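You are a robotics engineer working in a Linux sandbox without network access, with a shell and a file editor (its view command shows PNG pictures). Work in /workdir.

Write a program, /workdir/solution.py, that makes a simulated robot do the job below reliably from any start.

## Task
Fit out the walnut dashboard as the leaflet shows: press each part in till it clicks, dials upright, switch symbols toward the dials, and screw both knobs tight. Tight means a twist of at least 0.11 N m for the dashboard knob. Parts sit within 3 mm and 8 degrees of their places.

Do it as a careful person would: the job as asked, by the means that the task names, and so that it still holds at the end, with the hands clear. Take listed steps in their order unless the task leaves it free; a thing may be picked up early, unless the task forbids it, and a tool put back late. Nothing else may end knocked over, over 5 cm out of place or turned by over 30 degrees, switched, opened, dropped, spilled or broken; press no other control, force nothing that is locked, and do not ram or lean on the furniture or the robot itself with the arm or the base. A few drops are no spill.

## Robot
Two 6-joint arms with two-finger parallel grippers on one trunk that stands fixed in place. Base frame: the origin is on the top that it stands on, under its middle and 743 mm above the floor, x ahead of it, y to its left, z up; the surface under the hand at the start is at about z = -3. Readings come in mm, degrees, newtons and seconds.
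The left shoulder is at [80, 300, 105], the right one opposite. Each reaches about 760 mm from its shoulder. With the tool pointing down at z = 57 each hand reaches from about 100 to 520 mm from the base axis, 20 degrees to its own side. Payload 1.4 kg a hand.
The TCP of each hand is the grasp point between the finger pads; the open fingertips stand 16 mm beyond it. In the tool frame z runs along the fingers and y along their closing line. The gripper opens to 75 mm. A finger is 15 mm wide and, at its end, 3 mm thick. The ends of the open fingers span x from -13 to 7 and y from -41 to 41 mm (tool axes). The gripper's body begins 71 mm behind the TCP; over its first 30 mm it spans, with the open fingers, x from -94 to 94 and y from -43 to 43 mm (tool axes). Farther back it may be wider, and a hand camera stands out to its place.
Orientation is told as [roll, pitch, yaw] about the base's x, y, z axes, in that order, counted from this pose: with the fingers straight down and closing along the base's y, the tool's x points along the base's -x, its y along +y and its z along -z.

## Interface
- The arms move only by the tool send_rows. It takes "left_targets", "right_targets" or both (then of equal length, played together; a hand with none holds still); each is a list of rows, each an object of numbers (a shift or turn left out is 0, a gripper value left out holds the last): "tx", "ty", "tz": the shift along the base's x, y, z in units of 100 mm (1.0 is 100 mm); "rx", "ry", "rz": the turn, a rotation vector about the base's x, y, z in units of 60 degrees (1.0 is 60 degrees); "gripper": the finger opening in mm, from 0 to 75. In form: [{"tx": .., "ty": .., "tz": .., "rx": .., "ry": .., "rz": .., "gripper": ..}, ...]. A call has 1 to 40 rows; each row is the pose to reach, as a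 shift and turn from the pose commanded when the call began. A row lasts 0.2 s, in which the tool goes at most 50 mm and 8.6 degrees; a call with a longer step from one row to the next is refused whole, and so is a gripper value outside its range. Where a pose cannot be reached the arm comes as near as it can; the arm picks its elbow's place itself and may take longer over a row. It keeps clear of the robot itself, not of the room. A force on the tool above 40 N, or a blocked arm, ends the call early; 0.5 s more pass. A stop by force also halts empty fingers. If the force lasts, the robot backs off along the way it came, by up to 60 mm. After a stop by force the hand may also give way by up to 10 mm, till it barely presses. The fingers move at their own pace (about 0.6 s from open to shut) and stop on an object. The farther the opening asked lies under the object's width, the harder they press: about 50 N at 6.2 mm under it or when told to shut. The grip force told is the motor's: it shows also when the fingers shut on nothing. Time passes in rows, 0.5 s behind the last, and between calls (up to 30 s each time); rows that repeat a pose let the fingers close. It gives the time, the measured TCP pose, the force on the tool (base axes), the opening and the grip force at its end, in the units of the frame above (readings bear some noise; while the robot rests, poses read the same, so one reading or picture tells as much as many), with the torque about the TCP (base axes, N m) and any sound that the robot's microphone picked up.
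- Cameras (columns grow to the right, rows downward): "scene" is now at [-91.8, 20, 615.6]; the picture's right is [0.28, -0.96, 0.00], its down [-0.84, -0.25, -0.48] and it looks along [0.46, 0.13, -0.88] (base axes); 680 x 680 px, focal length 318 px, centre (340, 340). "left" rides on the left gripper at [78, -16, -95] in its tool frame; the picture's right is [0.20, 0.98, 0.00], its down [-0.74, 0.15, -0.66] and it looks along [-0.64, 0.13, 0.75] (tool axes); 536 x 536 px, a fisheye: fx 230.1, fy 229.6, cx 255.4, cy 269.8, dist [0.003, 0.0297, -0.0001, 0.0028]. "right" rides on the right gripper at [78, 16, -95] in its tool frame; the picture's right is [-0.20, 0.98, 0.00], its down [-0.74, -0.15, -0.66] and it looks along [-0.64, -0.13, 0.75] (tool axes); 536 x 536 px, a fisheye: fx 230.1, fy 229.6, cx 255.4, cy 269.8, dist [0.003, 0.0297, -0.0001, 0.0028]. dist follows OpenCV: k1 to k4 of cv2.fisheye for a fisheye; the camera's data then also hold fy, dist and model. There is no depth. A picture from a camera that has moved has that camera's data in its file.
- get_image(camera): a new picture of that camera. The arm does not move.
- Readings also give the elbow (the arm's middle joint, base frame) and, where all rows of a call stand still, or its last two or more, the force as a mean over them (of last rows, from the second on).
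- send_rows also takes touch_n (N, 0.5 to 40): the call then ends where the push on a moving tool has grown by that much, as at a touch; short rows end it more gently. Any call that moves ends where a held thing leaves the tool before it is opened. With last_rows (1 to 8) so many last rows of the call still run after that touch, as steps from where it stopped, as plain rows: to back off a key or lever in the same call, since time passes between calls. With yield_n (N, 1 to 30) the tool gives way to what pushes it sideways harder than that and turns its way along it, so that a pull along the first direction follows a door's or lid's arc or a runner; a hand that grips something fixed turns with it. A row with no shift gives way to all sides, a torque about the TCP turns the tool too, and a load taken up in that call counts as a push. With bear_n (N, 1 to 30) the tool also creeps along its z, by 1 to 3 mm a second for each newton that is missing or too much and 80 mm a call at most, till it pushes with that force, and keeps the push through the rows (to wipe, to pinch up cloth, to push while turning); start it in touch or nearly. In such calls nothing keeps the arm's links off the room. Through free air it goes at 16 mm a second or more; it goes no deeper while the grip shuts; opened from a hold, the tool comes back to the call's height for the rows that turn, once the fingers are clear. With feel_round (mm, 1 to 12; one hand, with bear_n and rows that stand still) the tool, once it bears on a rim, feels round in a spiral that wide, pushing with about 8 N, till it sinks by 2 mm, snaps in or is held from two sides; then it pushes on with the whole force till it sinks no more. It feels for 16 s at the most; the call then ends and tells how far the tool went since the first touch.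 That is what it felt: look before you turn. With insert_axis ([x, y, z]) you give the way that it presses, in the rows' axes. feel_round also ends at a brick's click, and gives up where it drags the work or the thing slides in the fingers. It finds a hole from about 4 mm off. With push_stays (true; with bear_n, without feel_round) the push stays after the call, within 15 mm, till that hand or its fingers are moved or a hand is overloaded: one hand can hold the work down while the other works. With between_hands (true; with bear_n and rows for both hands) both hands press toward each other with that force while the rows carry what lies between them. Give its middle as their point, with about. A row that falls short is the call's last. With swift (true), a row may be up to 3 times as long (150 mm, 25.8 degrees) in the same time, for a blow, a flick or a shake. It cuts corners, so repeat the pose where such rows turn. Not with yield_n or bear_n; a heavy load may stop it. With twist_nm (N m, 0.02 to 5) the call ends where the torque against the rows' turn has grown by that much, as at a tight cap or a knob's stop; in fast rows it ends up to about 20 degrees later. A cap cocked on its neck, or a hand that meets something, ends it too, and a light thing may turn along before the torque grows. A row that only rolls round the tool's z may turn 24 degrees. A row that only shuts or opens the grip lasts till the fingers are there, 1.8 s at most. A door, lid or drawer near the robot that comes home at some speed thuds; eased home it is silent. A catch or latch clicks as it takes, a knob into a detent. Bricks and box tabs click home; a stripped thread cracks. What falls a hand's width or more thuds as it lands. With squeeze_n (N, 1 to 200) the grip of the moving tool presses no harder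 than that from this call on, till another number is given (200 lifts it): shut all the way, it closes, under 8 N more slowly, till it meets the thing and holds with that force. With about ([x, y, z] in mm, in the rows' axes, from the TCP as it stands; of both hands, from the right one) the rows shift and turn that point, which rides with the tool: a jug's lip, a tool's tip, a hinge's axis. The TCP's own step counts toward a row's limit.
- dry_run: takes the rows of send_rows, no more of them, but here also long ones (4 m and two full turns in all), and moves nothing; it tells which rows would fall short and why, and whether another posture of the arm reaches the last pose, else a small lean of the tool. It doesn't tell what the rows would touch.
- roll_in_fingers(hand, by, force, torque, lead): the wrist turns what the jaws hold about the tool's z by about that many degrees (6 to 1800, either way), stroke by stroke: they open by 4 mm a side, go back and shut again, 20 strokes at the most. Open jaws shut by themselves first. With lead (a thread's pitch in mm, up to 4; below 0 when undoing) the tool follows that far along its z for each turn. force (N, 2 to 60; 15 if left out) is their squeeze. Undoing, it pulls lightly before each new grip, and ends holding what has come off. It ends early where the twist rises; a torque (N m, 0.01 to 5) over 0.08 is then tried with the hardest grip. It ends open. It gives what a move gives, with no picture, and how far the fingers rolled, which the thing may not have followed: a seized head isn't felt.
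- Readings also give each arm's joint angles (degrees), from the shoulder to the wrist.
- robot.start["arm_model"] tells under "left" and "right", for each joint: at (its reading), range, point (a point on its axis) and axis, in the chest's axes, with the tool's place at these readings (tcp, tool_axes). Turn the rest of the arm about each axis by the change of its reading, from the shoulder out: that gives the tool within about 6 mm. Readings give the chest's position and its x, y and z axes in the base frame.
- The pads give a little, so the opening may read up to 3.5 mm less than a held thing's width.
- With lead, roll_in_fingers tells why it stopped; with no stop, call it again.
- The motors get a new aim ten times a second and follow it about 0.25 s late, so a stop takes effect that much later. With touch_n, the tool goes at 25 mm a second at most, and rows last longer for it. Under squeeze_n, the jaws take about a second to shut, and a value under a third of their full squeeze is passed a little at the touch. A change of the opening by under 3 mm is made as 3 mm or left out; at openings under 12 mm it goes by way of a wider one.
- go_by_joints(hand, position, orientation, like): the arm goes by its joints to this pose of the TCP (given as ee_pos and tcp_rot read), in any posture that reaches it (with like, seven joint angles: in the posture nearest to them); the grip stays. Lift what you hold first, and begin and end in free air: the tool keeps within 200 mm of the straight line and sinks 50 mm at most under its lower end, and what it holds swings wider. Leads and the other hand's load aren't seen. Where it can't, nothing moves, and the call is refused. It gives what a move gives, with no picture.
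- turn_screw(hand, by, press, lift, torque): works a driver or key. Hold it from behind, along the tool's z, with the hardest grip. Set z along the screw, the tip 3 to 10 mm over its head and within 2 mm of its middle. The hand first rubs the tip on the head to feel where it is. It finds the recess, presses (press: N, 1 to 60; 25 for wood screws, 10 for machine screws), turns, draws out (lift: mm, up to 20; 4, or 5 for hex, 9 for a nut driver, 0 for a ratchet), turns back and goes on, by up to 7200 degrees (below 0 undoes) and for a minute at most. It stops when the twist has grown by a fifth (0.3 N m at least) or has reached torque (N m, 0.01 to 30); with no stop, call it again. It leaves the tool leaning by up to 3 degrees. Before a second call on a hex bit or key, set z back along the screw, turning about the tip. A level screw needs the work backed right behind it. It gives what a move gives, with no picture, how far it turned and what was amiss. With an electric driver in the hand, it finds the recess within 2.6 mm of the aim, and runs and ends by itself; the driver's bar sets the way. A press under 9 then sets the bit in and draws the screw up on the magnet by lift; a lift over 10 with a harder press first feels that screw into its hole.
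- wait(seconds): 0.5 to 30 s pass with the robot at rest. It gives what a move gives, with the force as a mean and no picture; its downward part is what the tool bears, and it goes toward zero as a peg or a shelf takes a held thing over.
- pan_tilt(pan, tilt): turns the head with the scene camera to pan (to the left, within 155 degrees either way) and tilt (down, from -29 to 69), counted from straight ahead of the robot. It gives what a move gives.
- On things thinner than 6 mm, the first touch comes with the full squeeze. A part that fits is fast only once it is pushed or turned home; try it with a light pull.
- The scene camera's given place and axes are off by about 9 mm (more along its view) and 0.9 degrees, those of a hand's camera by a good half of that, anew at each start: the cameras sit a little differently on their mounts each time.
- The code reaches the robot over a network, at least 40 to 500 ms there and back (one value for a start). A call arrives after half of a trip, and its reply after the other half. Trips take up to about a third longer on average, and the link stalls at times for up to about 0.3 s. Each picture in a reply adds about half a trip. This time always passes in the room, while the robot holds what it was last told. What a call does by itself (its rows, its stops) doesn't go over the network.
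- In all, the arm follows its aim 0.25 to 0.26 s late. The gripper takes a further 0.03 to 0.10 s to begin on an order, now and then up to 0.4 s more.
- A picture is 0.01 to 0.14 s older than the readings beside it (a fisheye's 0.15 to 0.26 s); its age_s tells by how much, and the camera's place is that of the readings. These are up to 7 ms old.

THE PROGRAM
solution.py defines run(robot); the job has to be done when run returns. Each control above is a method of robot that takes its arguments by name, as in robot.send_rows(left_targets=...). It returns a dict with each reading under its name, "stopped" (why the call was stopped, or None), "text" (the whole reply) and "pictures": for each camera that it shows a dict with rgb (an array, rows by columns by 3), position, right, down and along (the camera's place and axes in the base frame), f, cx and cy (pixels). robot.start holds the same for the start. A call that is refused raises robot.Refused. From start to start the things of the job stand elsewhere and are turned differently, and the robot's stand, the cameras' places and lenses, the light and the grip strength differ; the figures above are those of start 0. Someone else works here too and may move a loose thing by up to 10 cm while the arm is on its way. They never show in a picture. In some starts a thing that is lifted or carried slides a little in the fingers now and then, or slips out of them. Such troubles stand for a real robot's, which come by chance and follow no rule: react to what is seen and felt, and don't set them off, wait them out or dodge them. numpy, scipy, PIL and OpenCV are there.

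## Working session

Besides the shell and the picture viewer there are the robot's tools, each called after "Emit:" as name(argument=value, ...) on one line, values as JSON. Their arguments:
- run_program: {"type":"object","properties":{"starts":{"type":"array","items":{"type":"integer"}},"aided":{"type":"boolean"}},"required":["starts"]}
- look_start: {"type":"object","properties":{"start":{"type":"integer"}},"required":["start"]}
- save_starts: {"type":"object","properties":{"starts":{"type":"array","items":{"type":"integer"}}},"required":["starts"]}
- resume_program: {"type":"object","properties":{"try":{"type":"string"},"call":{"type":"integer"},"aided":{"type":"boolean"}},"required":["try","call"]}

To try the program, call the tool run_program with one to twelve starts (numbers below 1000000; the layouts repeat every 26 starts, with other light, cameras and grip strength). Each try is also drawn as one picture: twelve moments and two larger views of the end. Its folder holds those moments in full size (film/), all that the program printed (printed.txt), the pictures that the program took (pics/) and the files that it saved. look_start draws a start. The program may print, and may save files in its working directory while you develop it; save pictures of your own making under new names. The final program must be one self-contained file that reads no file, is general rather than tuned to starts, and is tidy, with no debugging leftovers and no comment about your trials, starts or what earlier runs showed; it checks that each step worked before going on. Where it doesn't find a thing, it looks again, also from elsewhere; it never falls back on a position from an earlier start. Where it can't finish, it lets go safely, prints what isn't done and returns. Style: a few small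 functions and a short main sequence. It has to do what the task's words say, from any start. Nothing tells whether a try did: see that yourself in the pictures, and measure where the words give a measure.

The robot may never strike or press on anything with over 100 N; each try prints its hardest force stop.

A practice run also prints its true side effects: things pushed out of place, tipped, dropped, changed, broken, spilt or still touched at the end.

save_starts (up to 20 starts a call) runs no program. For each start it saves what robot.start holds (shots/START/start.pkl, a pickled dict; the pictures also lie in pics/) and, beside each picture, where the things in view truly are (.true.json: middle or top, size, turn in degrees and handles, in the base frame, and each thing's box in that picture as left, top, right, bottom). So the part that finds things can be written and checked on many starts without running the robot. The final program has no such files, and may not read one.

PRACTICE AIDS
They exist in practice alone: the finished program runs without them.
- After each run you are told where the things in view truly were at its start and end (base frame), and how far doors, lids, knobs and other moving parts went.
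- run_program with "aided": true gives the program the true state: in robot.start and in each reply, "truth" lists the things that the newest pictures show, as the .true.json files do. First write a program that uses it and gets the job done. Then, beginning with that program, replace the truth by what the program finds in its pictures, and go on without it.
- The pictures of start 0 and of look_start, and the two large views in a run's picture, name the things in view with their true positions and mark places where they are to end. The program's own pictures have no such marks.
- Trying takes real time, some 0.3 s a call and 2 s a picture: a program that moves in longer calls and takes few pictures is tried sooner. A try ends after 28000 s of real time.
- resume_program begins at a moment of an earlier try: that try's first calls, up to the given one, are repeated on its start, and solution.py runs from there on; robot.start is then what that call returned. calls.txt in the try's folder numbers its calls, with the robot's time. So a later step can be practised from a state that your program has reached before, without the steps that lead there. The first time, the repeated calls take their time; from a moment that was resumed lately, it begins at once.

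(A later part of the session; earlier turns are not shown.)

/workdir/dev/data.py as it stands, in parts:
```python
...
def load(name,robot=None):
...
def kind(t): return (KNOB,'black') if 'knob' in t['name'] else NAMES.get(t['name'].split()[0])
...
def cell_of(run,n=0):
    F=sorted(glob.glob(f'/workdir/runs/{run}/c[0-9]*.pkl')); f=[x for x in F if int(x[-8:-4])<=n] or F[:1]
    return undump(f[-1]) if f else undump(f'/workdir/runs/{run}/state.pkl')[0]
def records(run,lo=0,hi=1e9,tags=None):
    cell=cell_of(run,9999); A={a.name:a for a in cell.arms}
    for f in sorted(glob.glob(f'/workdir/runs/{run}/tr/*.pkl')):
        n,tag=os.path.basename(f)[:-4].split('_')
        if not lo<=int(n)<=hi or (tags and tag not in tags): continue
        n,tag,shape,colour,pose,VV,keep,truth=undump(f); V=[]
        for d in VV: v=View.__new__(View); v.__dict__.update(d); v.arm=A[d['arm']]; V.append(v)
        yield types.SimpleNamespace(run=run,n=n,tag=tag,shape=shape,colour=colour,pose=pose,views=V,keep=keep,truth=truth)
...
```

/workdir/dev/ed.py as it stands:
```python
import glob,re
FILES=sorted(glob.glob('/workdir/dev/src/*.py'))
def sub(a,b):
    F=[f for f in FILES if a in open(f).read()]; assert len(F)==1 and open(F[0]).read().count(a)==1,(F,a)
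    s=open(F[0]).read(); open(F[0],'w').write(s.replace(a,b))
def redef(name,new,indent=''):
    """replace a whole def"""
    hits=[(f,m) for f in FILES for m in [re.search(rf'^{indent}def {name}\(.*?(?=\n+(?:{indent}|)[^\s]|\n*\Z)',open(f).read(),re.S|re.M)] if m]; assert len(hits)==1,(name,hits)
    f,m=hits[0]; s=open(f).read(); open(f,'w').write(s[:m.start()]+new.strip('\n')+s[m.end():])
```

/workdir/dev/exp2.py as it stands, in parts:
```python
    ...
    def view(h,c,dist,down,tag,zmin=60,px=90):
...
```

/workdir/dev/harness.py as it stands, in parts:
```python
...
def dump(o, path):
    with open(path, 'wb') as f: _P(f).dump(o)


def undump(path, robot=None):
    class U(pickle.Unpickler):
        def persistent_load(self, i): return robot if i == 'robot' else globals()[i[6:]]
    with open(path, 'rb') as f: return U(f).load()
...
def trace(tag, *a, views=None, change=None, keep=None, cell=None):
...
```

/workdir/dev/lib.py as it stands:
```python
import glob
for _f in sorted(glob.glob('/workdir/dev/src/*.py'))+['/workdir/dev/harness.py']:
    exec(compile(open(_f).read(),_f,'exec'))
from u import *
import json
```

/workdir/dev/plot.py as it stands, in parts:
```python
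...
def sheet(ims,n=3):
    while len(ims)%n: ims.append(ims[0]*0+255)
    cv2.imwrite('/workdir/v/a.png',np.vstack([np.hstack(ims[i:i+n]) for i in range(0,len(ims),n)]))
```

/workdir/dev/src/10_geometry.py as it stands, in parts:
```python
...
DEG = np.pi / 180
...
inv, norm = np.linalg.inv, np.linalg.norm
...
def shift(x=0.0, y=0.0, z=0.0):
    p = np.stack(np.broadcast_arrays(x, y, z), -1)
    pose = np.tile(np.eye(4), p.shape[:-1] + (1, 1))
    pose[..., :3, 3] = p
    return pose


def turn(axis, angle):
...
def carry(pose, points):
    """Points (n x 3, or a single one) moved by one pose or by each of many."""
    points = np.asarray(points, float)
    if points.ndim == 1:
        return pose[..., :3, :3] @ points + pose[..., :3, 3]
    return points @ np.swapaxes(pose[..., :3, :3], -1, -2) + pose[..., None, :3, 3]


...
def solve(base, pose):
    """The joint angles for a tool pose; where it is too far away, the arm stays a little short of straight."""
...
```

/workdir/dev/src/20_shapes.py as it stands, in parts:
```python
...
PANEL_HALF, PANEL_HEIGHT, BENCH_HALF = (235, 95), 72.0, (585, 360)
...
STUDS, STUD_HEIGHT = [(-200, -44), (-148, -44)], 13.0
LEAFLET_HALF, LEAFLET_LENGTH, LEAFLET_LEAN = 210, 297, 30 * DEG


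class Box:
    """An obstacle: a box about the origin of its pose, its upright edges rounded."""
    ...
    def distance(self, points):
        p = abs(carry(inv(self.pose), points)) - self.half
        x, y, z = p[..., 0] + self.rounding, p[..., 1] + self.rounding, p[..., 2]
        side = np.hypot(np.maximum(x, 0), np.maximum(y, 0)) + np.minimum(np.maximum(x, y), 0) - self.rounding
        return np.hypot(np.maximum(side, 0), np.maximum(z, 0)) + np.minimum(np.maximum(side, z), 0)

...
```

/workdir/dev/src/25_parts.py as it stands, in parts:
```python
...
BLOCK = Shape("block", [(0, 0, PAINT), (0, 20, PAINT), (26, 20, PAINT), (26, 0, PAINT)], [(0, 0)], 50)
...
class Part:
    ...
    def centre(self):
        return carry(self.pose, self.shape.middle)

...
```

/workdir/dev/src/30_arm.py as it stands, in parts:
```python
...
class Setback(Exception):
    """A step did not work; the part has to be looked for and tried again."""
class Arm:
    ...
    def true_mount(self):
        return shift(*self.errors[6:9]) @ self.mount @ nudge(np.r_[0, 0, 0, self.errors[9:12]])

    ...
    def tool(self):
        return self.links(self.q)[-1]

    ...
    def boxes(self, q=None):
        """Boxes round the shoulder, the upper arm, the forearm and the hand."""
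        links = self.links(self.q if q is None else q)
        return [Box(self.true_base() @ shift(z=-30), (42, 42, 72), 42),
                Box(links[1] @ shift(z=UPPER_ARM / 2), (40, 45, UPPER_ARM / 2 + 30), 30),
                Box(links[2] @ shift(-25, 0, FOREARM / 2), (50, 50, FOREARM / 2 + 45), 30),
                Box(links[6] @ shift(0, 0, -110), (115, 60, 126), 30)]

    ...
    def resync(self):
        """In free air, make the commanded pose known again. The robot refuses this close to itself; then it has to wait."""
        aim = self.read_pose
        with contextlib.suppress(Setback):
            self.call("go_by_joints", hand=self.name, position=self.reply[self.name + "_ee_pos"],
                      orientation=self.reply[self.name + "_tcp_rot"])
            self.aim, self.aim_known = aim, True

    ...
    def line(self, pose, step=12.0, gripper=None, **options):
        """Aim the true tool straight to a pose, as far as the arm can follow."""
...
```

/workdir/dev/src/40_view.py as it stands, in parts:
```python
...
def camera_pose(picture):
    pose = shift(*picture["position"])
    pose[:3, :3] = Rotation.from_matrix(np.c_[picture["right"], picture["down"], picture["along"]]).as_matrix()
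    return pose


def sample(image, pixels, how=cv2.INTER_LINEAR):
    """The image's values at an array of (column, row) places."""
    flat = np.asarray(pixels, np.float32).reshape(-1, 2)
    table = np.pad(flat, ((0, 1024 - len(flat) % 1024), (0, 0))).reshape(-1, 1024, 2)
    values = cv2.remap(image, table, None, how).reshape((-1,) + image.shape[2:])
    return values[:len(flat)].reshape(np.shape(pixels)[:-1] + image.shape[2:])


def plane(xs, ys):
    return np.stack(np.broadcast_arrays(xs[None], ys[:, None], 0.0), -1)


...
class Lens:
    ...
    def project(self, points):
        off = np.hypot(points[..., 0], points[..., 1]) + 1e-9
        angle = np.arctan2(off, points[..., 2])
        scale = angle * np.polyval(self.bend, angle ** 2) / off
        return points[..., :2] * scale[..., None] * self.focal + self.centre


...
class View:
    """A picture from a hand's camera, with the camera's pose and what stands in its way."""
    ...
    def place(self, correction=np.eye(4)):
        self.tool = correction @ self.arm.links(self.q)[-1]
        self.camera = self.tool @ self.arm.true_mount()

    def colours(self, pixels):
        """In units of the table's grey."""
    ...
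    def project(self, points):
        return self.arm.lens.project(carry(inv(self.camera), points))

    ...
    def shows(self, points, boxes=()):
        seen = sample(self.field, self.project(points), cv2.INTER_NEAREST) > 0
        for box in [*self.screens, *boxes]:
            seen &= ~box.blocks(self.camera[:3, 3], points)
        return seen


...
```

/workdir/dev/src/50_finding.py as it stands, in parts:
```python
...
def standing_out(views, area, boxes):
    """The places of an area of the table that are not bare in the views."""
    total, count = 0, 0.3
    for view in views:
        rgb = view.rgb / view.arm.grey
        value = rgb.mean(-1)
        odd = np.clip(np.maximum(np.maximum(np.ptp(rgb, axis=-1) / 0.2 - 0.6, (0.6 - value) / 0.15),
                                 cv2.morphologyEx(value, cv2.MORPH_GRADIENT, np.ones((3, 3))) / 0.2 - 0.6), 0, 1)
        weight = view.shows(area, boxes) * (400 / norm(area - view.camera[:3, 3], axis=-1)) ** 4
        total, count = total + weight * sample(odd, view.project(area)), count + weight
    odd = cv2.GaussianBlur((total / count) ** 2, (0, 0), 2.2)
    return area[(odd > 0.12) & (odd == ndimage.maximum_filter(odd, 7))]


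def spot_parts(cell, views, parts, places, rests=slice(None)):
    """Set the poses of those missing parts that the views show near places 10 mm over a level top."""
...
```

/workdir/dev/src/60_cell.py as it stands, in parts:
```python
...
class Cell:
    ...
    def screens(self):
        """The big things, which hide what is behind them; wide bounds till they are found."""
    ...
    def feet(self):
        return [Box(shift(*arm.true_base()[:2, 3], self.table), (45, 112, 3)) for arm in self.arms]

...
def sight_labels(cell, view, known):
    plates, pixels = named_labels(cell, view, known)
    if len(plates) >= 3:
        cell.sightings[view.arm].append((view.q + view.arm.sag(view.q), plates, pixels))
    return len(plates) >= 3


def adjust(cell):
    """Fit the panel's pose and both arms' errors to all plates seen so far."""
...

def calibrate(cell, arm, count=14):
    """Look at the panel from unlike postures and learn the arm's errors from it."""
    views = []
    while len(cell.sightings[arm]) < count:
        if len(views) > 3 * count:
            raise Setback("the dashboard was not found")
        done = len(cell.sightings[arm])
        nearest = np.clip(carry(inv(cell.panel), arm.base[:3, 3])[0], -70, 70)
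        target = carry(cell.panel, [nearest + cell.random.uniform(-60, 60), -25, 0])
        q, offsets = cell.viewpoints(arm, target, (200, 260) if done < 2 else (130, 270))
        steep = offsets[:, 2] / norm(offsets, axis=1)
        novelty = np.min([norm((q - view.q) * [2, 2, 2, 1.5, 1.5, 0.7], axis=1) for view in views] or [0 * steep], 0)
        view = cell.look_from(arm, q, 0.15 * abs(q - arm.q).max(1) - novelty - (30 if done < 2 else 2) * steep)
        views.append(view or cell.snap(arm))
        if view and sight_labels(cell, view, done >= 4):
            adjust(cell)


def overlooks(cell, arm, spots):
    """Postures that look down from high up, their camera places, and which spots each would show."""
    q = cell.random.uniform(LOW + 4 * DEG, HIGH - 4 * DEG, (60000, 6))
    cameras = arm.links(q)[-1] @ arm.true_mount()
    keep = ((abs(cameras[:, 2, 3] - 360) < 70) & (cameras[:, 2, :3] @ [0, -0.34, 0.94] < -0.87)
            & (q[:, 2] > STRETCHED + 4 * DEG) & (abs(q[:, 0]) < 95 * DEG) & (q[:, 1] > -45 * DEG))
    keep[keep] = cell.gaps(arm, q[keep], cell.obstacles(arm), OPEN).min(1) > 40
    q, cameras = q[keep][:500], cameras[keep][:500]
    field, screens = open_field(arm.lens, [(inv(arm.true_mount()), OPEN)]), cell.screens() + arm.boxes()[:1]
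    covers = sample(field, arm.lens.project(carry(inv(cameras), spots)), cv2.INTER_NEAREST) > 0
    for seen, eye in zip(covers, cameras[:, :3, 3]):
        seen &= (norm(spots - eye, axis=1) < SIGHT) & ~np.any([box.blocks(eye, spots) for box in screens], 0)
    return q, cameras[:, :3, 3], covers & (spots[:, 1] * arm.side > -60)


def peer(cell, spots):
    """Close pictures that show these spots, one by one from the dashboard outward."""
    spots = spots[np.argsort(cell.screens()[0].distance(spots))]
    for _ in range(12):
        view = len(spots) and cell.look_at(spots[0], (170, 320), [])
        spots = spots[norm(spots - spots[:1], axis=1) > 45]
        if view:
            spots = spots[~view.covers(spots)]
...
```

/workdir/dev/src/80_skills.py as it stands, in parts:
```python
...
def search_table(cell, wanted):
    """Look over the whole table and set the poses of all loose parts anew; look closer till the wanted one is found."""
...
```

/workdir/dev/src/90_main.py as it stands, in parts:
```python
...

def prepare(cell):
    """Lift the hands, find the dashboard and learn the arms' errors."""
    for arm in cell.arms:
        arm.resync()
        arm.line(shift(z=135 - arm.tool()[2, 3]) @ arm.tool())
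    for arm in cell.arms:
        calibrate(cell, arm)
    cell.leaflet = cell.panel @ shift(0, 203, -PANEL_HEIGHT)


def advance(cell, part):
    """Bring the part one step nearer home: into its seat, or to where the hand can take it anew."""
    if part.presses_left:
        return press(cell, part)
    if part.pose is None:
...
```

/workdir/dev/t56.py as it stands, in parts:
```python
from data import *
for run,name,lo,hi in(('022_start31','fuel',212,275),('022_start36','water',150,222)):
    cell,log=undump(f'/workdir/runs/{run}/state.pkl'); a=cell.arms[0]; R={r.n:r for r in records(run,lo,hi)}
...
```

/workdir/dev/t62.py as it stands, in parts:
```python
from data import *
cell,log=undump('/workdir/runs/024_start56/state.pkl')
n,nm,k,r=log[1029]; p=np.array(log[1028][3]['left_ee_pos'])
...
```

View /workdir/v/a.png

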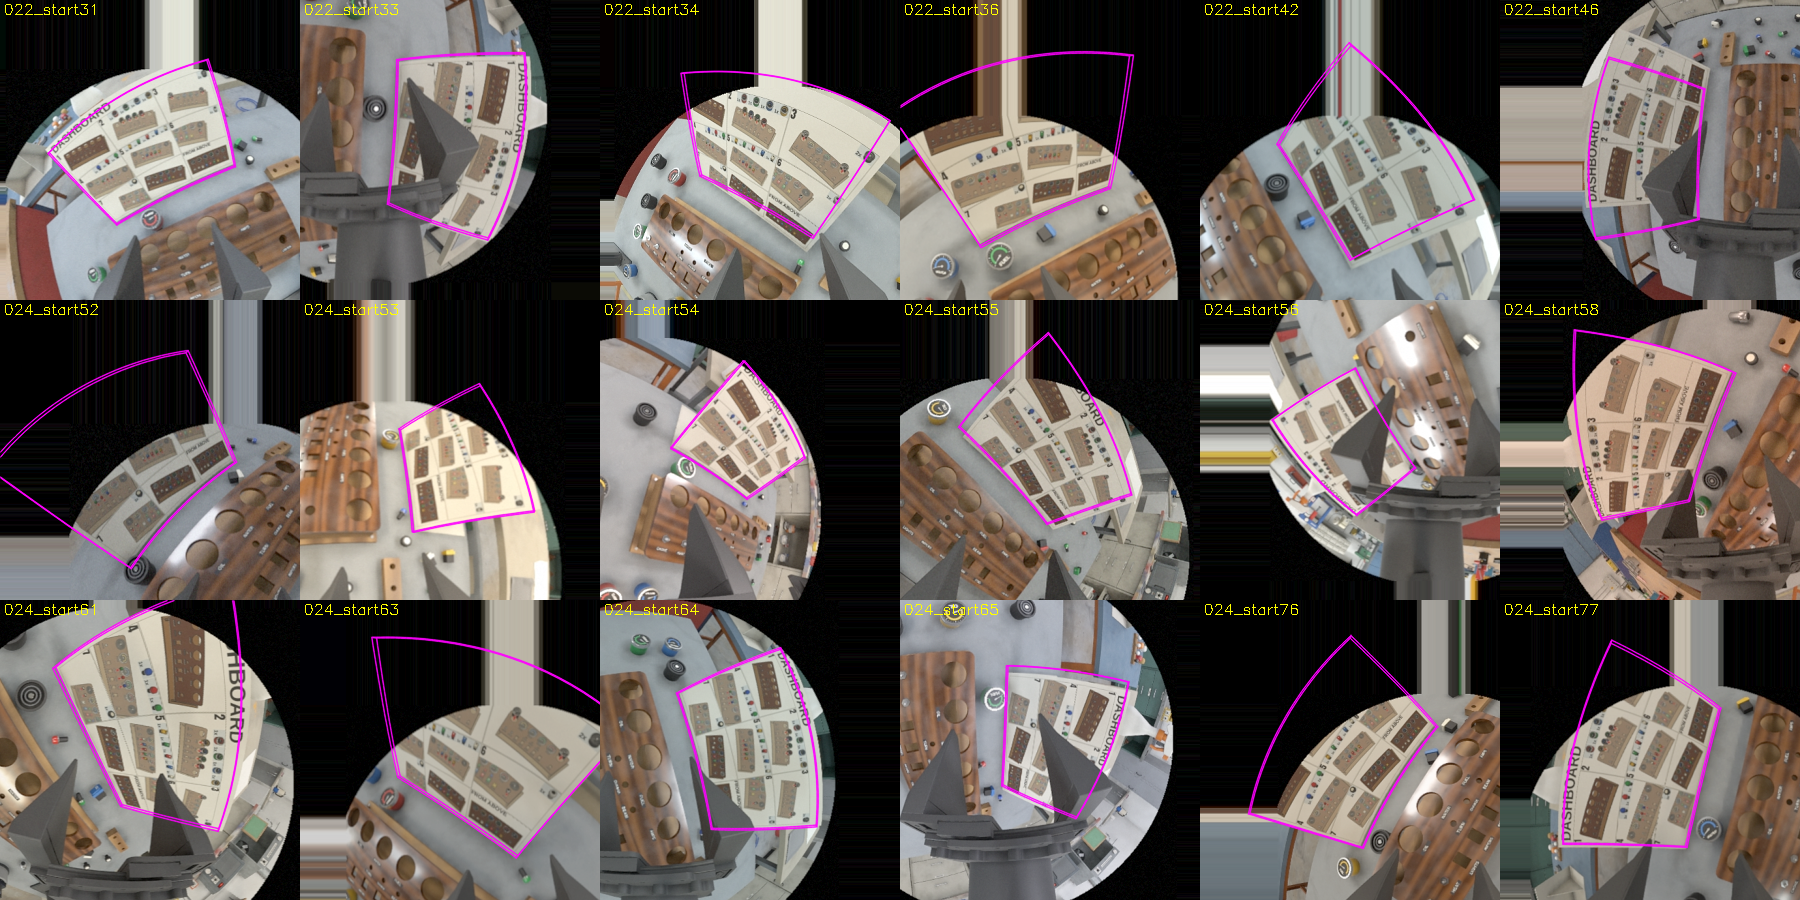

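```bash
cd /workdir/dev; grep -l -i "def find_leaflet\|def .*leaflet" src_old*/*.py *.py; grep -n -A28 "def find_leaflet" src_old1/*.py | cut -c1-170 | head -60; cat leaf.py | head -40; python - <<'E'
import json,glob
f=sorted(glob.glob('/workdir/shots/20/pics/*.true.json')); print(f)
for g in f: print(str(json.load(open(g)))[:300]); 
E
```

```text
from cal0 import *
o=[]
for st,P in (('start5',shift(320.9,-60.5,70)@turn(Z,-93.62*DEG)),('start11',shift(310.5,-207.3,71)@turn(Z,-89*DEG))):
    C,B,Pt=pickle.load(open(f'ba_005_{st}.pkl','rb')); Ct=pickle.load(open('truecam.pkl','rb'))['005_'+st]; L=load('005_'+st)
    s=norm(Ct[0,:3,3]-Ct[60,:3,3])/norm(C[0,:3,3]-C[60,:3,3]); W=carry(inv(P)@Ct[0],carry(inv(C[0]),Pt)*s)+[0,0,72]
    m=(W[:,1]>200)&(W[:,2]>8)&(W[:,2]<260)&(abs(W[:,0])<200); print(m.sum())
    f=optimize.least_squares(lambda x:W[m,1]-x[0]-x[1]*W[m,0]-x[2]*W[m,2],[220,0,.5],loss='cauchy').x; print(f,np.degrees(np.arctan(f[1:])))
    F=P@shift(0,f[0],-72)@turn(Z,np.arctan(f[1]))@turn(X,90*DEG-np.arctan(f[2]))
    o.append(np.median([ortho(L[i]['rgb'],Ct[i],F,np.arange(-300,300.),np.arange(350,-50.,-1)) for i in range(100) if abs(L[i]['q'][5])>1.5],0))
    o.append(np.median([ortho(L[i]['rgb'],Ct[i],shift(z=P[2,3]-72)@turn(Z,-90*DEG),np.arange(-500,500.),np.arange(250,-150.,-1)) for i in range(100) if abs(L[i]['q'][5])>1.8 and L[i]['Ct' if 0 else 'C'][0,2]<-.1],0))
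sheet(o,2)
['/workdir/shots/20/pics/000_left.true.json', '/workdir/shots/20/pics/000_right.true.json', '/workdir/shots/20/pics/000_scene.true.json']
{'time_s': 0.0, 'things': [{'name': 'oil dial gauge', 'centre': [152.0, 69.0, 14.0], 'size': [58.0, 58.0, 44.0], 'yaw': 177.0, 'tilt': 0, 'foot_top_z': [-8.0, 36.0]}, {'name': 'water dial gauge', 'centre': [169.0, 303.0, 14.0], 'size': [58.0, 58.0, 44.0], 'yaw': 14.0, 'tilt': 0, 'foot_top_z': [-8.0,
{'time_s': 0.0, 'things': [{'name': 'oil dial gauge', 'centre': [152.0, 69.0, 14.0], 'size': [58.0, 58.0, 44.0], 'yaw': 177.0, 'tilt': 0, 'foot_top_z': [-8.0, 36.0]}, {'name': 'water dial gauge', 'centre': [169.0, 303.0, 14.0], 'size': [58.0, 58.0, 44.0], 'yaw': 14.0, 'tilt': 0, 'foot_top_z': [-8.0,
{'time_s': 0.0, 'things': [{'name': 'oil dial gauge', 'centre': [152.0, 69.0, 14.0], 'size': [58.0, 58.0, 44.0], 'yaw': 177.0, 'tilt': 0, 'foot_top_z': [-8.0, 36.0], 'box': [252, 356, 280, 384]}, {'name': 'water dial gauge', 'centre': [169.0, 303.0, 14.0], 'size': [58.0, 58.0, 44.0], 'yaw': 14.0, 't
```

```bash
cd /workdir/dev; cat > t64.py <<'E'
from data import *
o=[];lab=[]
for d in sorted(glob.glob('/workdir/runs/02[24]_*')+glob.glob('/workdir/runs/01[46]_*'),key=lambda d:int(d.split('start')[1])%26):
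    run=d[14:]; cell=cell_of(run,9999); r=next(records(run,0,1e9,['survey']))
    area=carry(cell.panel@shift(z=-72),plane(np.arange(-750,750,5),np.arange(520,-480,-5)))
    S=[]
    for v in r.views:
        ok=(sample(v.field,v.project(area),cv2.INTER_NEAREST)>0)&v.shows(area); m=sample(v.rgb,v.project(area)).astype(float)/v.arm.grey*150; m[~ok]=np.nan; S.append(m)
    m=np.nan_to_num(np.nanmedian(S,0)).clip(0,255).astype(np.uint8)
    cv2.rectangle(m,((750-585)//5,(520-360)//5),((750+585)//5,(520+360)//5),(255,0,255),1)
    o.append(m); lab.append(f'{run[9:]} L{int(run[9:])%26}')
sheet(o,6,labels=lab)
E
python t64.py 2>&1 | grep -v -i warn | tail -3
```

```text
  m=np.nan_to_num(np.nanmedian(S,0)).clip(0,255).astype(np.uint8)
```

View /workdir/v/a.png

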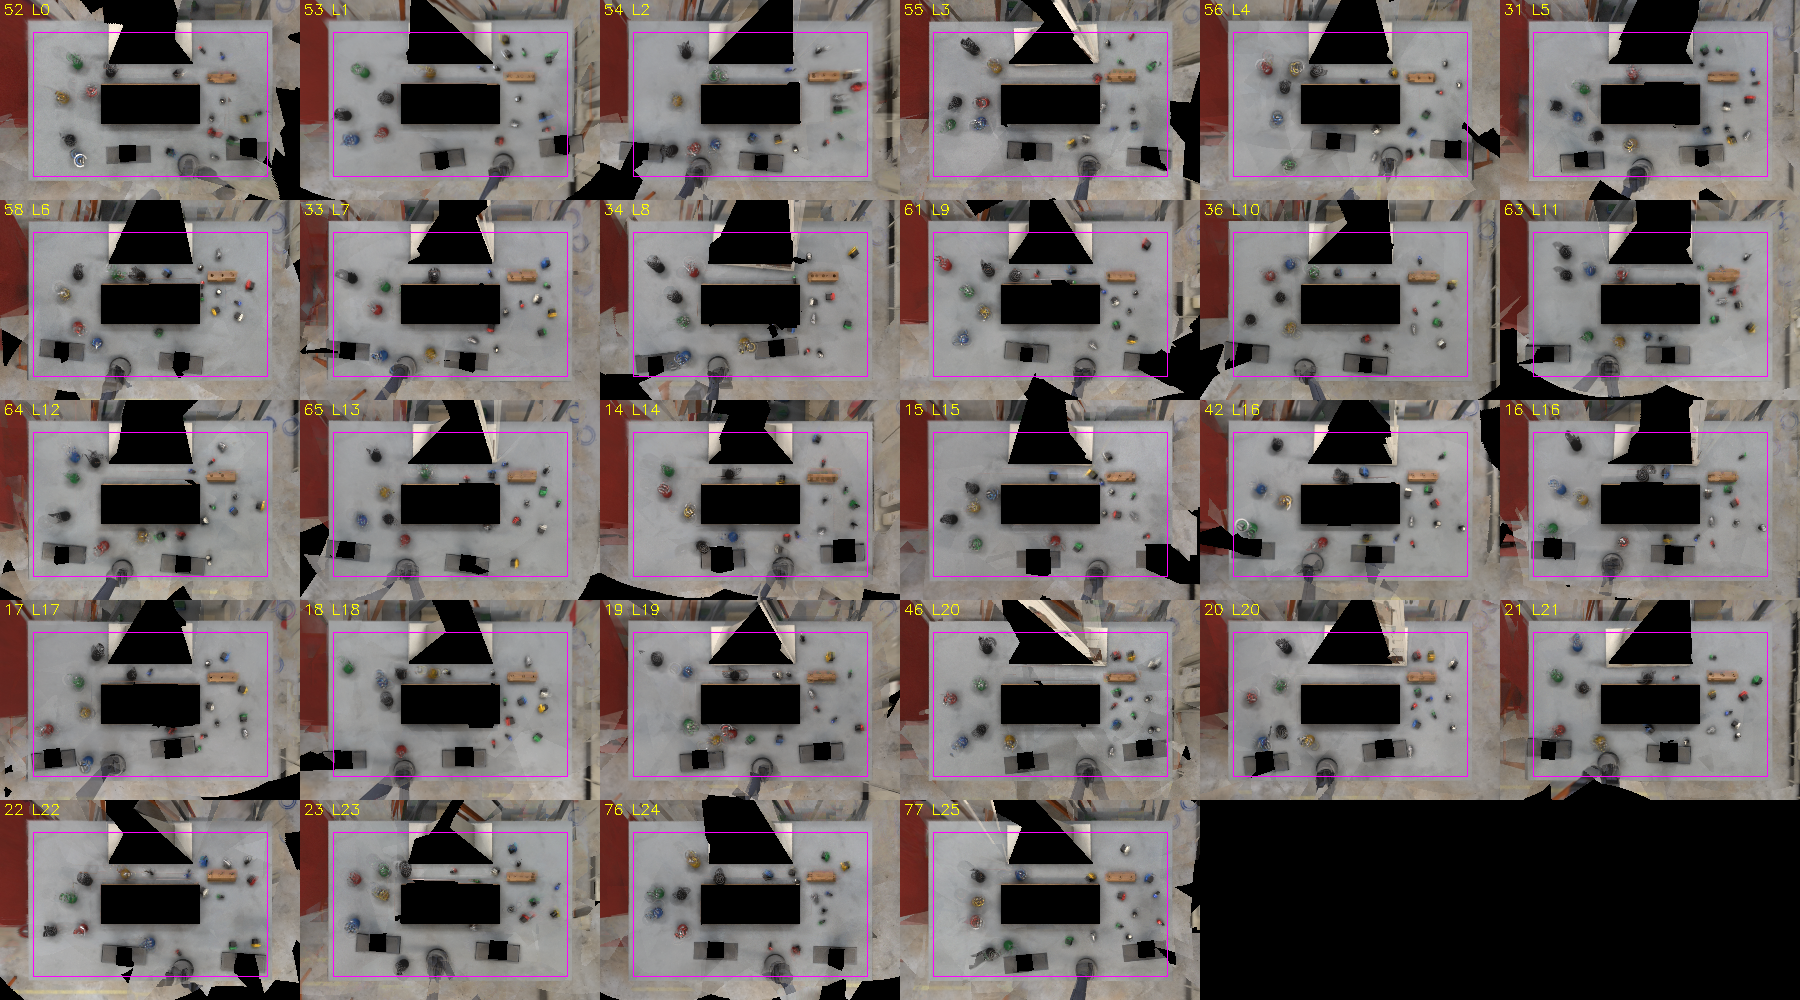

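```bash
cd /workdir/dev; cat > t65.py <<'E'
from data import *
S=[]
for run in ('024_start52','024_start53','024_start54','024_start56','024_start58','024_start63','024_start64','024_start76','022_start33','022_start36'):
    cell=cell_of(run,9999); r=next(records(run,0,1e9,['survey']))
    area=carry(cell.leaflet@turn(X,90*DEG-LEAFLET_LEAN),plane(np.arange(-240,240,.5),np.arange(320,-20,-.5)))
    for v in r.views:
        v.screens=v.screens[:-1]; ok=v.shows(area); m=sample(v.rgb,v.project(area)).astype(np.float32)/v.arm.grey*150; m[~ok]=np.nan
        if ok.mean()>.6: S.append(m)
m=np.nan_to_num(np.nanmedian(S,0)).clip(0,255).astype(np.uint8); np.save('leaf.npy',m); print(len(S))
for x in range(-200,201,50): cv2.line(m,(2*(x+240),0),(2*(x+240),680),(0,255,255),1); cv2.putText(m,str(x),(2*(x+240),670),0,.4,(255,255,0))
for y in range(0,301,50): cv2.line(m,(0,2*(320-y)),(960,2*(320-y)),(0,255,255),1); cv2.putText(m,str(y),(0,2*(320-y)),0,.4,(255,255,0))
sheet([m],1)
E
python t65.py 2>&1 | grep -v -i warn | tail -3
```

```text
10
```

View /workdir/v/a.png

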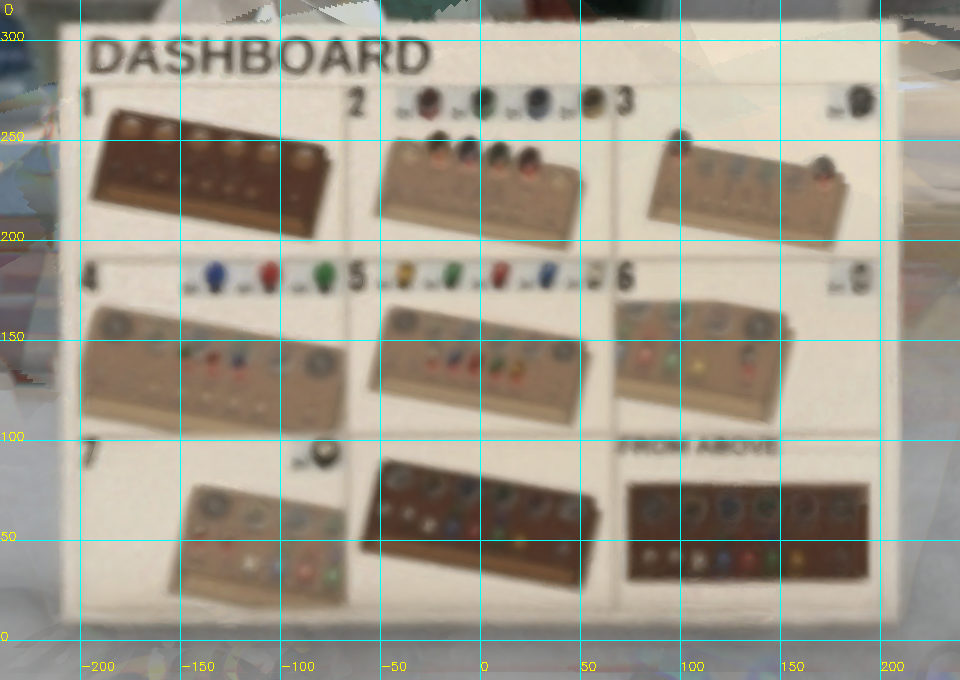

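```bash
cd /workdir/dev; ls ../runs/024_start55/pics | head -8; ls ../runs/024_start55/pics | wc -l; cat $(ls ../runs/024_start55/pics/*left.json | sed -n 5p); cat lib.py; cat fake.py | head -60
```

```text
000_left.json
000_left.png
000_right.json
000_right.png
000_scene.json
000_scene.png
008_left.json
008_left.png
834
{"position": [261.5, 111.2, 314.9], "right": [0.2129, -0.9465, 0.2422], "down": [-0.9496, -0.142, 0.2794], "along": [-0.23, -0.2895, -0.9291], "f": 230.1, "cx": 255.4, "cy": 269.8, "fy": 229.6, "dist": [0.003, 0.0297, -0.0001, 0.0028], "model": "fisheye", "age_s": 0.21}import glob
for _f in sorted(glob.glob('/workdir/dev/src/*.py'))+['/workdir/dev/harness.py']:
    exec(compile(open(_f).read(),_f,'exec'))
from u import *
import json
# kinematic stand-in for offline smoke tests
from lib import *
class Fake:
    class Refused(Exception): pass
    def __init__(s,n):
        s.start=pickle.load(open(f'/workdir/shots/{n}/start.pkl','rb')); s.r={k:v for k,v in s.start.items() if k!='pictures'}; s.r['stopped']=None; s.r['text']=''; s.rows=0
        s.P={}
        for h in('left','right'):
            r,p,y=DEG*np.array(s.r[h+'_tcp_rot']); s.P[h]=shift(*s.r[h+'_ee_pos'])@turn(Z,y)@turn(Y,p)@turn(X,r)@DOWN
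        s.P0=dict(s.P)
    def go_by_joints(s,**k): return dict(s.r)
    def wait(s,**k): return dict(s.r)
    def get_image(s,camera):
        p=dict(s.start['pictures'][camera]); C=s.P[camera]@inv(s.P0[camera])@camera_pose(p)
        p.update(position=C[:3,3],right=C[:3,0],down=C[:3,1],along=C[:3,2]); return {'pictures':{camera:p}}
    def send_rows(s,**k):
        for h in('left','right'):
            if h+'_targets' in k:
                P0=s.P[h]; last=P0
                for r in k[h+'_targets']:
                    P=nudge(np.r_[0,0,0,np.array([r['rx'],r['ry'],r['rz']])*60*DEG])@P0; P[:3,3]=P0[:3,3]+100*np.array([r['tx'],r['ty'],r['tz']])
                    assert norm((P-last)[:3,3])<50 and norm(rotvec(P,last))<8.6*DEG,(P,last); last=P; s.rows+=1
                    if 'gripper' in r: s.r[h+'_width']=r['gripper']
                s.P[h]=last; s.r[h+'_ee_pos']=last[:3,3].tolist(); s.r[h+'_tcp_rot']=Rotation.from_matrix((last@DOWN)[:3,:3]).as_euler('xyz',True).tolist()
        return dict(s.r)
```

```bash
cd /workdir/dev; python - <<'E'
from ed import *
sub("""LEAFLET_HALF, LEAFLET_LENGTH, LEAFLET_LEAN = 210, 297, 30 * DEG
""","""LEAFLET_HALF, LEAFLET_LENGTH, LEAFLET_LEAN = 210, 308, 30 * DEG
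# The leaflet's nine drawings: middle, width, height and slant in degrees.
DRAWINGS = [(-135, 233, 112, 45, -10), (-1, 223, 96, 39, -10), (134, 221, 93, 37, -10),
            (-132, 131, 128, 54, -10), (0, 138, 102, 42, -10), (109, 141, 84, 51, -8),
            (-109, 45, 82, 52, -6), (0, 58, 111, 46, -10), (134, 54, 120, 48, 0)]
""")
sub("""        if view and sight_labels(cell, view, done >= 4):
            adjust(cell)
""","""        if view and sight_labels(cell, view, done >= 4):
            adjust(cell)
    return views


def find_leaflet(cell, views):
    \"\"\"The pose of the leaflet's lower edge, from its drawings; None if the views don't show it.\"\"\"
    page = plane(np.arange(-200, 201, 8), np.arange(15, 276, 8))
    inside = [Box(shift(x, y) @ turn(Z, slant * DEG), (width / 2, height / 2, 99)).distance(page)
              for x, y, width, height, slant in DRAWINGS]
    ink, page = np.clip(0.5 - np.min(inside, 0) / 8, 0, 1), carry(turn(X, np.pi / 2 - LEAFLET_LEAN), page)

    def pose(x, y, spin):
        return cell.panel @ shift(x, y, -PANEL_HEIGHT) @ turn(Z, spin * DEG)

    def likeness(view, points):
        seen = view.shows(points)
        blue = sample(view.rgb, view.project(points[seen]))[:, 2]
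        return -np.corrcoef(blue, ink[seen])[0, 1] * seen.mean() if seen.sum() > 50 and np.ptp(blue) else 0

    views = sorted(views, key=lambda view: view.shows(carry(pose(0, 200, 0), page)).sum())[-4:]
    found = optimize.differential_evolution(lambda values: -sum(likeness(view, carry(pose(*values), page)) for view in views),
                                            [(-160, 160), (140, 260), (-16, 16)], maxiter=30, seed=0, polish=False)
    trace("leaflet", found.x, -found.fun)
    return pose(*found.x) if found.fun < -0.8 else None
""")
E
cat > t66.py <<'E'
from data import *
def calviews(run,cell,count=28):
    V=[]
    for f in sorted(glob.glob(f'/workdir/runs/{run}/pics/0[0-9][0-9]_*.json'))[3:3+count]:
        arm=cell.arms['right' in os.path.basename(f)]; arm.q=solve(arm.base,camera_pose(json.load(open(f)))@inv(arm.mount)); arm.width=75
        V.append(View(arm,cv2.imread(f[:-4]+'png')[...,::-1].copy(),arm.boxes()[:2],[arm]))
    return V
if __name__=='__main__':
  G=find_leaflet.__globals__; out={}
  for d in sorted(glob.glob('/workdir/runs/02[24]_*')+glob.glob('/workdir/runs/01[46]_*'),key=lambda d:int(d.split('start')[1])%26):
    run=d[14:]; cell=cell_of(run,9999); V=calviews(run,cell); t=time.time()
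    G['trace']=lambda tag,*a: print(run,*a,round(time.time()-t,1),flush=True)
    out[run]=find_leaflet(cell,V)
  pickle.dump(out,open('leaflets.pkl','wb'))
E
python t66.py 2>&1 | tail -30
```

```text
024_start52 [  0.56 201.46  -0.13] 3.066825421436303 3.0
024_start53 [  0.74 201.37   0.32] 3.2447890335348517 3.9
024_start54 [  1.36 201.2   -0.17] 3.23831880098243 4.0
024_start55 [ 33.76 189.41   3.11] 3.2089533665967673 3.8
024_start56 [  0.54 202.94   0.76] 2.9297000500541834 3.6
022_start31 [  1.96 201.25   0.11] 3.2638022692817117 4.5
024_start58 [  0.72 201.99   0.02] 3.33931591125506 3.9
022_start33 [  7.27 201.66  -0.02] 3.009956285007375 2.8
022_start34 [  8.22 178.28  -5.55] 3.088930586042597 3.0
024_start61 [  0.79 203.21   0.19] 3.131935160101826 4.0
022_start36 [ -1.21 202.67  -0.12] 3.0989034337353307 3.2
024_start63 [ -1.53 196.3   -0.65] 3.2015334697246955 4.0
024_start64 [  1.11 202.51  -0.32] 3.2488573813786523 4.3
024_start65 [ 20.71 199.59  -0.18] 3.193601923856847 3.4
014_start14 [ -2.55 199.34  -0.39] 3.1487550653976704 4.1
014_start15 [ -1.83 193.84  -2.48] 3.2304867187855284 3.5
022_start42 [ 20.18 190.22  -1.54] 3.0588952656635726 3.6
016_start16 [ 20.87 192.3   -2.47] 2.7939557384600864 4.0
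016_start17 [  1.44 203.23   0.2 ] 2.837119344716793 4.2
016_start18 [  0.83 201.01   0.12] 3.2552848922452173 4.0
016_start19 [ 12.43 192.87   0.41] 3.1787025059403446 4.3
022_start46 [ 69.2  188.78  -1.6 ] 3.002816064154952 4.2
016_start20 [ 69.38 188.62  -1.51] 3.029180576100291 5.0
016_start21 [-10.41 178.96   1.59] 2.9526722992084617 3.8
016_start22 [  2.83 202.05   1.33] 2.9638666097661934 3.8
016_start23 [ -0.6  201.44  -0.27] 3.1465106452314844 4.6
024_start76 [ -0.88 204.85  -0.19] 3.204006911459075 4.6
024_start77 [ -5.31 191.81   0.47] 3.244776611447479 4.0
```

```bash
cd /workdir/dev; python - <<'E'
from ed import *
sub("return pose(*found.x) if found.fun < -0.8 else None","return pose(*found.x) if found.fun < -1.6 else None")
redef('prepare','''
def prepare(cell):
    """Lift the hands, find the dashboard and the leaflet, and learn the arms' errors."""
    for arm in cell.arms:
        arm.resync()
        arm.line(shift(z=135 - arm.tool()[2, 3]) @ arm.tool())
    views = []
    for count in (14, 18, 22):
        views += [view for arm in cell.arms for view in calibrate(cell, arm, count)]
        cell.leaflet = find_leaflet(cell, [view.place() for view in views])
        if cell.leaflet is not None:
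            return
    raise Setback("the leaflet was not found")
''')
sub("def calibrate(cell, arm, count=14):","def calibrate(cell, arm, count):")
sub('''"""Look at the panel from unlike postures and learn the arm's errors from it."""''','''"""Learn the arm's errors from that many sightings of the panel in unlike postures. Gives the new views."""''')
sub("""        self.camera = self.tool @ self.arm.true_mount()
""","""        self.camera = self.tool @ self.arm.true_mount()
        return self
""")
sub("""    for view in views:
        view.place()
    return views, spots[need > 0]""","""    return [view.place() for view in views], spots[need > 0]""")
E
cat > t67.py <<'E'
# replay all surveys: t67.py half
from data import *
LF=pickle.load(open('leaflets.pkl','rb')); G=spot_parts.__globals__; G['trace']=lambda *a,**k:0
def cases(pats):
  for d in sorted(sum((glob.glob('/workdir/runs/'+p) for p in pats),[])):
    run=d[14:]; log=undump(d+'/state.pkl')[1]
    for r in records(run,0,1e9,['survey']):
        if run=='024_start56' and 1100<r.n<1400 or run=='022_start34' and 700<r.n<860: continue
        cell=cell_of(run,r.n-1); cell.leaflet=LF[run]
        for p in cell.parts: p.__dict__.setdefault('carried',False); p.decoys=[]
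        for v in r.views: v.screens=v.screens[:-3]+cell.screens()
        T={(t['name'],*t['centre']):t for l in log[r.n-2*len(r.views):r.n] for t in l[3].get('truth') or []}
        E={t['name']:t['centre'] for l in log for t in l[3].get('truth') or []}
        off=carry(cell.panel,[0,54,-12])-np.mean([E[k+' dial gauge'] for k in('oil','amps')],0)
        yield run,r,cell,[(kind(t),np.array(t['centre'])+off) for t in T.values() if kind(t) and -50<t['centre'][2]<40]
if __name__=='__main__':
  real=G['locate']; out=[]
  for i,(run,r,cell,T) in enumerate(cases(sys.argv[2:])):
    if i%2!=int(sys.argv[1]): continue
    F=[]
    def spy(views,part,place,rests,reach,boxes=()):
        s,p=real(views,part,place,rests,reach,boxes); c=carry(p,part.shape.middle)
        vis=[v.shows(carry(p,part.shape.facets)).mean() for v in views]
        F.append((part.name,s,c,any(k==(part.shape,part.colour) and norm((c-x)[:2])<22 for k,x in T),any(norm((c-x)[:2])<k[0].half[1]+18 for k,x in T),vis,min(f.distance(c*[1,1,0]+[0,0,cell.table]) for f in cell.feet()))); return s,p
    G['locate']=spy; G['survey']=lambda c:(r.views,np.zeros((0,3))); t=time.time()
    search_table(cell,next(p for p in cell.parts if not p.done))
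    bad=[(p.name,None if p.pose is None else p.centre().round().tolist(),[x.round().tolist() for k,x in T if k==(p.shape,p.colour)]) for p in cell.parts if not p.done and p.shape is not BLOCK and (p.pose is None or not any(k==(p.shape,p.colour) and norm((p.centre()-x)[:2])<22 for k,x in T))]
    print(run,r.n,len(r.views),int(time.time()-t),bad,flush=True); out.append((run,r.n,F))
  pickle.dump(out,open(f'finds{sys.argv[1]}.pkl','wb'))
E
(python t67.py 0 '02[24]_*' > o1 2>&1 & python t67.py 1 '02[24]_*' > o2 2>&1; wait); sort o1 o2 | cut -c1-250
```

```text
Still running in the background as job /tmp/bash_jobs.1000/fc7c5a8d1cc6 (pid 9786).
```

```bash
cd /workdir/dev; sort o1 o2 | cut -c1-250; cat > t68.py <<'E'
import pickle,numpy as np
D=pickle.load(open('finds0.pkl','rb'))+pickle.load(open('finds1.pkl','rb'))
T={};F={};G={}
for run,n,fs in D:
    for name in {f[0] for f in fs}:
        t=[f[1] for f in fs if f[0]==name and f[3]]
        if t: T.setdefault(name,[]).append(max(t))
        for H,c in((F,lambda f:f[6]>5),(G,lambda f:f[6]<=5)):
            x=[f for f in fs if f[0]==name and not f[4] and c(f)]
            if x: b=max(x,key=lambda f:f[1]); H.setdefault(name,[]).append((round(b[1],2),round(max(b[5]),1)))
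for k in sorted(T): print(k,'true',np.sort(T[k])[:4].round(2),round(np.median(T[k]),2),'| false',*[f'{a}/{b}' for a,b in sorted(F.get(k,[]))[-4:]],'| feet',*[f'{a}/{b}' for a,b in sorted(G.get(k,[]))[-4:]])
E
python t68.py
```

```text
022_start31 99 14 68 []
022_start33 91 13 71 [('black knob', [135.0, -442.0, 12.0], [[318.0, -470.0, 12.0]])]
022_start34 1431 11 21 [('chrome lighter', [638.0, -444.0, 10.0], [[151.0, -14.0, 18.0]])]
022_start34 664 12 32 []
022_start34 83 9 51 []
022_start34 868 13 43 []
022_start36 1197 10 31 [('black knob', [508.0, -296.0, 7.0], [[162.0, -391.0, 7.0]])]
022_start36 1229 13 30 [('black knob', [508.0, -295.0, 7.0], [[162.0, -391.0, 7.0]])]
022_start36 87 12 85 [('black knob', [508.0, -297.0, 6.0], [[162.0, -391.0, 6.0]])]
022_start42 270 10 55 []
022_start42 99 11 73 []
022_start46 711 12 38 []
022_start46 91 12 72 []
024_start52 100 11 71 [('black knob', [302.0, -181.0, 15.0], [[220.0, -126.0, 15.0]])]
024_start53 101 11 70 []
024_start54 299 12 60 [('black knob', [144.0, -460.0, 8.0], [[625.0, -528.0, 8.0]])]
024_start54 89 11 61 [('black knob', [144.0, -461.0, 8.0], [[625.0, -528.0, 8.0]])]
024_start55 1511 10 16 [('chrome lighter', [389.0, 286.0, 10.0], [[58.0, 4.0, 10.0]]), ('black knob', [287.0, -206.0, 11.0], [[602.0, -74.0, 11.0]])]
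024_start55 1541 10 20 [('chrome lighter', [20.0, -286.0, 10.0], [[58.0, 4.0, 10.0]])]
024_start55 1571 11 23 [('chrome lighter', [26.0, -378.0, 10.0], [[58.0, 4.0, 10.0]])]
024_start55 1605 12 76 [('chrome lighter', [207.0, 92.0, 82.0], [[58.0, 4.0, 10.0]])]
024_start55 1631 10 70 [('chrome lighter', [86.0, -378.0, 10.0], [[58.0, 4.0, 10.0]])]
024_start55 253 11 55 [('chrome lighter', [3.0, -394.0, 10.0], [[292.0, -64.0, 10.0]])]
024_start55 627 11 40 [('white switch', [25.0, -340.0, 9.0], [[126.0, 16.0, 9.0]]), ('chrome lighter', [26.0, -380.0, 10.0], [[292.0, -64.0, 10.0]])]
024_start55 959 11 37 [('chrome lighter', [86.0, -379.0, 10.0], [[105.0, -1.0, 19.0]])]
024_start55 96 11 75 [('chrome lighter', [12.0, -358.0, 10.0], [[292.0, -65.0, 10.0]])]
024_start56 103 14 73 []
024_start56 1090 23 63 [('green switch', [225.0, -153.0, 9.0], [])]
024_start56 1458 11 25 [('green switch', None, [])]
024_start58 102 12 69 []
024_start61 87 11 66 []
024_start63 89 11 67 [('blue lamp', None, [[492.0, -554.0, 3.0]])]
024_start64 361 11 50 []
024_start64 99 12 68 []
024_start65 86 11 63 [('black knob', [557.0, -632.0, 12.0], [[388.0, -559.0, 12.0]])]
024_start76 91 12 68 []
024_start77 115 12 46 []
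black knob true [0.66 0.66 0.67 0.71] 0.77 | false 0.75/1.0 0.75/1.0 0.75/1.0 0.8/1.0 | feet 0.53/0.1 0.53/0.2 0.53/0.3 0.54/0.1
black vent true [0.7  0.71 0.74 0.74] 0.79 | false 0.18/0.3 0.22/0.1 0.25/0.1 0.3/0.1 | feet 0.46/0.3 0.47/0.4 0.48/0.3 0.48/0.7
blue dial true [0.47 0.49 0.49 0.49] 0.54 | false -0.08/1.0 -0.06/1.0 0.11/0.1 0.17/0.1 | feet -0.05/1.0
blue lamp true [0.27 0.52 0.54 0.58] 0.61 | false 0.53/0.1 | feet
blue switch true [0.58 0.59 0.61 0.62] 0.67 | false 0.33/0.0 | feet
chrome lighter true [0.34 0.34 0.38 0.44] 0.55 | false 0.61/0.1 0.62/0.2 0.63/0.3 0.67/0.1 | feet 0.55/0.4 0.57/0.4 0.6/0.3 0.62/0.2
green dial true [0.44 0.45 0.45 0.46] 0.49 | false -0.04/1.0 -0.02/1.0 0.09/0.2 0.11/0.1 | feet
green lamp true [0.47 0.54 0.55 0.55] 0.58 | false | feet
green switch true [0.6  0.62 0.63 0.64] 0.67 | false 0.12/1.0 | feet
red dial true [0.46 0.46 0.47 0.47] 0.51 | false 0.03/0.2 0.06/1.0 0.15/0.2 0.21/0.3 | feet
red lamp true [0.54 0.57 0.58 0.62] 0.66 | false 0.21/0.3 0.23/1.0 0.24/0.3 0.32/0.2 | feet
red switch true [0.6  0.62 0.63 0.63] 0.67 | false -0.03/1.0 0.08/0.3 0.2/0.2 0.28/0.2 | feet 0.2/1.0
white switch true [0.41 0.5  0.53 0.54] 0.67 | false 0.42/0.1 0.43/0.1 0.62/0.2 0.66/0.2 | feet 0.61/0.3 0.63/0.4 0.63/0.4 0.64/0.3
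wooden block true [0.52 0.62 0.67 0.67] 0.72 | false 0.72/1.0 0.76/1.0 0.77/1.0 0.78/1.0 | feet -0.13/0.4 0.19/0.0
yellow dial true [0.38 0.42 0.44 0.45] 0.48 | false 0.04/1.0 0.11/0.1 | feet 0.01/0.1
yellow switch true [0.63 0.65 0.65 0.65] 0.69 | false 0.17/0.2 | feet 0.44/0.2 0.48/0.2
```

```bash
cd /workdir/dev; cat > t69.py <<'E'
from data import *
D=pickle.load(open('finds0.pkl','rb'))+pickle.load(open('finds1.pkl','rb'))
for run,n,fs in D:
    for name in {f[0] for f in fs}:
        t=[f for f in fs if f[0]==name and f[3]]
        if t:
            b=max(t,key=lambda f:f[1]*min(1,max(f[5])/.8))
            if max(b[5])<.85 or b[1]<.45 and 'dial' not in name: print(run,n,name,round(b[1],2),np.round(b[5],1),b[2].round())
print('inspect')
for d in sorted(glob.glob('/workdir/runs/02[24]_*')+glob.glob('/workdir/runs/016_*')):
    run=d[14:]; L={int(l.split()[0]):l.strip() for l in open(d+'/trace.txt') if ' inspect ' in l}; P={int(l.split()[0]) for l in open(d+'/trace.txt') if ' plan ' in l or ' pinch ' in l}
    for r in records(run,0,1e9,['inspect']):
        if r.n in P:
            vis=[v.shows(carry(r.pose,r.shape.facets)).mean() for v in r.views[-2:]]
            if max(vis)<.9: print(run,L[r.n],np.round(vis,2))
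E
python t69.py 2>&1 | tail -50
```

```text
022_start34 83 blue lamp 0.68 [0.3] [ 161. -309.    7.]
022_start34 83 blue switch 0.66 [0.5] [ 159. -387.    9.]
022_start34 868 blue lamp 0.58 [0.6 0.7 0.7] [ 110. -279.    7.]
022_start42 270 chrome lighter 0.45 [1.  1.  0.7] [ 236. -486.   14.]
024_start53 101 white switch 0.41 [1. 1. 1.] [530. -92.   8.]
024_start56 103 chrome lighter 0.44 [1. 1. 1.] [-1. 88. 11.]
024_start56 1458 chrome lighter 0.34 [1. 1. 1.] [-4. 83. 11.]
024_start61 87 green lamp 0.54 [0.3] [423. 125.   2.]
022_start34 664 blue lamp 0.66 [0.4 0.4 0.4] [  99. -268.    6.]
022_start34 664 chrome lighter 0.38 [1. 1. 1.] [  19. -104.   10.]
022_start34 1431 chrome lighter 0.34 [1. 1. 1.] [145.  -9.  10.]
022_start34 1431 blue lamp 0.58 [0.7 0.6 0.7] [ 109. -278.    6.]
024_start63 89 blue lamp 0.27 [1. 1. 1.] [ 493. -555.    3.]
inspect
022_start34 669 inspect blue lamp 0.73 [98.6 -268.5 6.4] tilt 79 [0.37 0.29]
022_start34 697 inspect blue lamp 0.56 [109.2 -276.3 6.4] tilt 79 [0.   0.16]
022_start34 720 inspect blue lamp 0.63 [108.2 -265.3 15.1] tilt 0 [0.12]
022_start34 744 inspect blue lamp 0.65 [109.6 -275.8 6.4] tilt 79 [0.   0.36]
022_start34 772 inspect blue lamp 0.49 [109.2 -275.1 6.4] tilt 79 [0.04 0.  ]
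022_start34 799 inspect blue lamp 0.68 [111.4 -268. 15.1] tilt 0 [0.22]
022_start34 872 inspect blue lamp 0.66 [108.5 -276. 6.1] tilt 79 [0.   0.45]
024_start55 838 inspect white switch 0.43 [23.1 -322.8 9.2] tilt 84 [0.37 0.  ]
024_start55 875 inspect white switch 0.46 [23.2 -304.7 9.2] tilt 84 [0.   0.42]
024_start55 907 inspect white switch 0.48 [23.8 -295.9 9.2] tilt 84 [0.05 0.38]
024_start55 1484 inspect chrome lighter 0.39 [71.3 -350.6 10.3] tilt 83 [0.29 0.  ]
```

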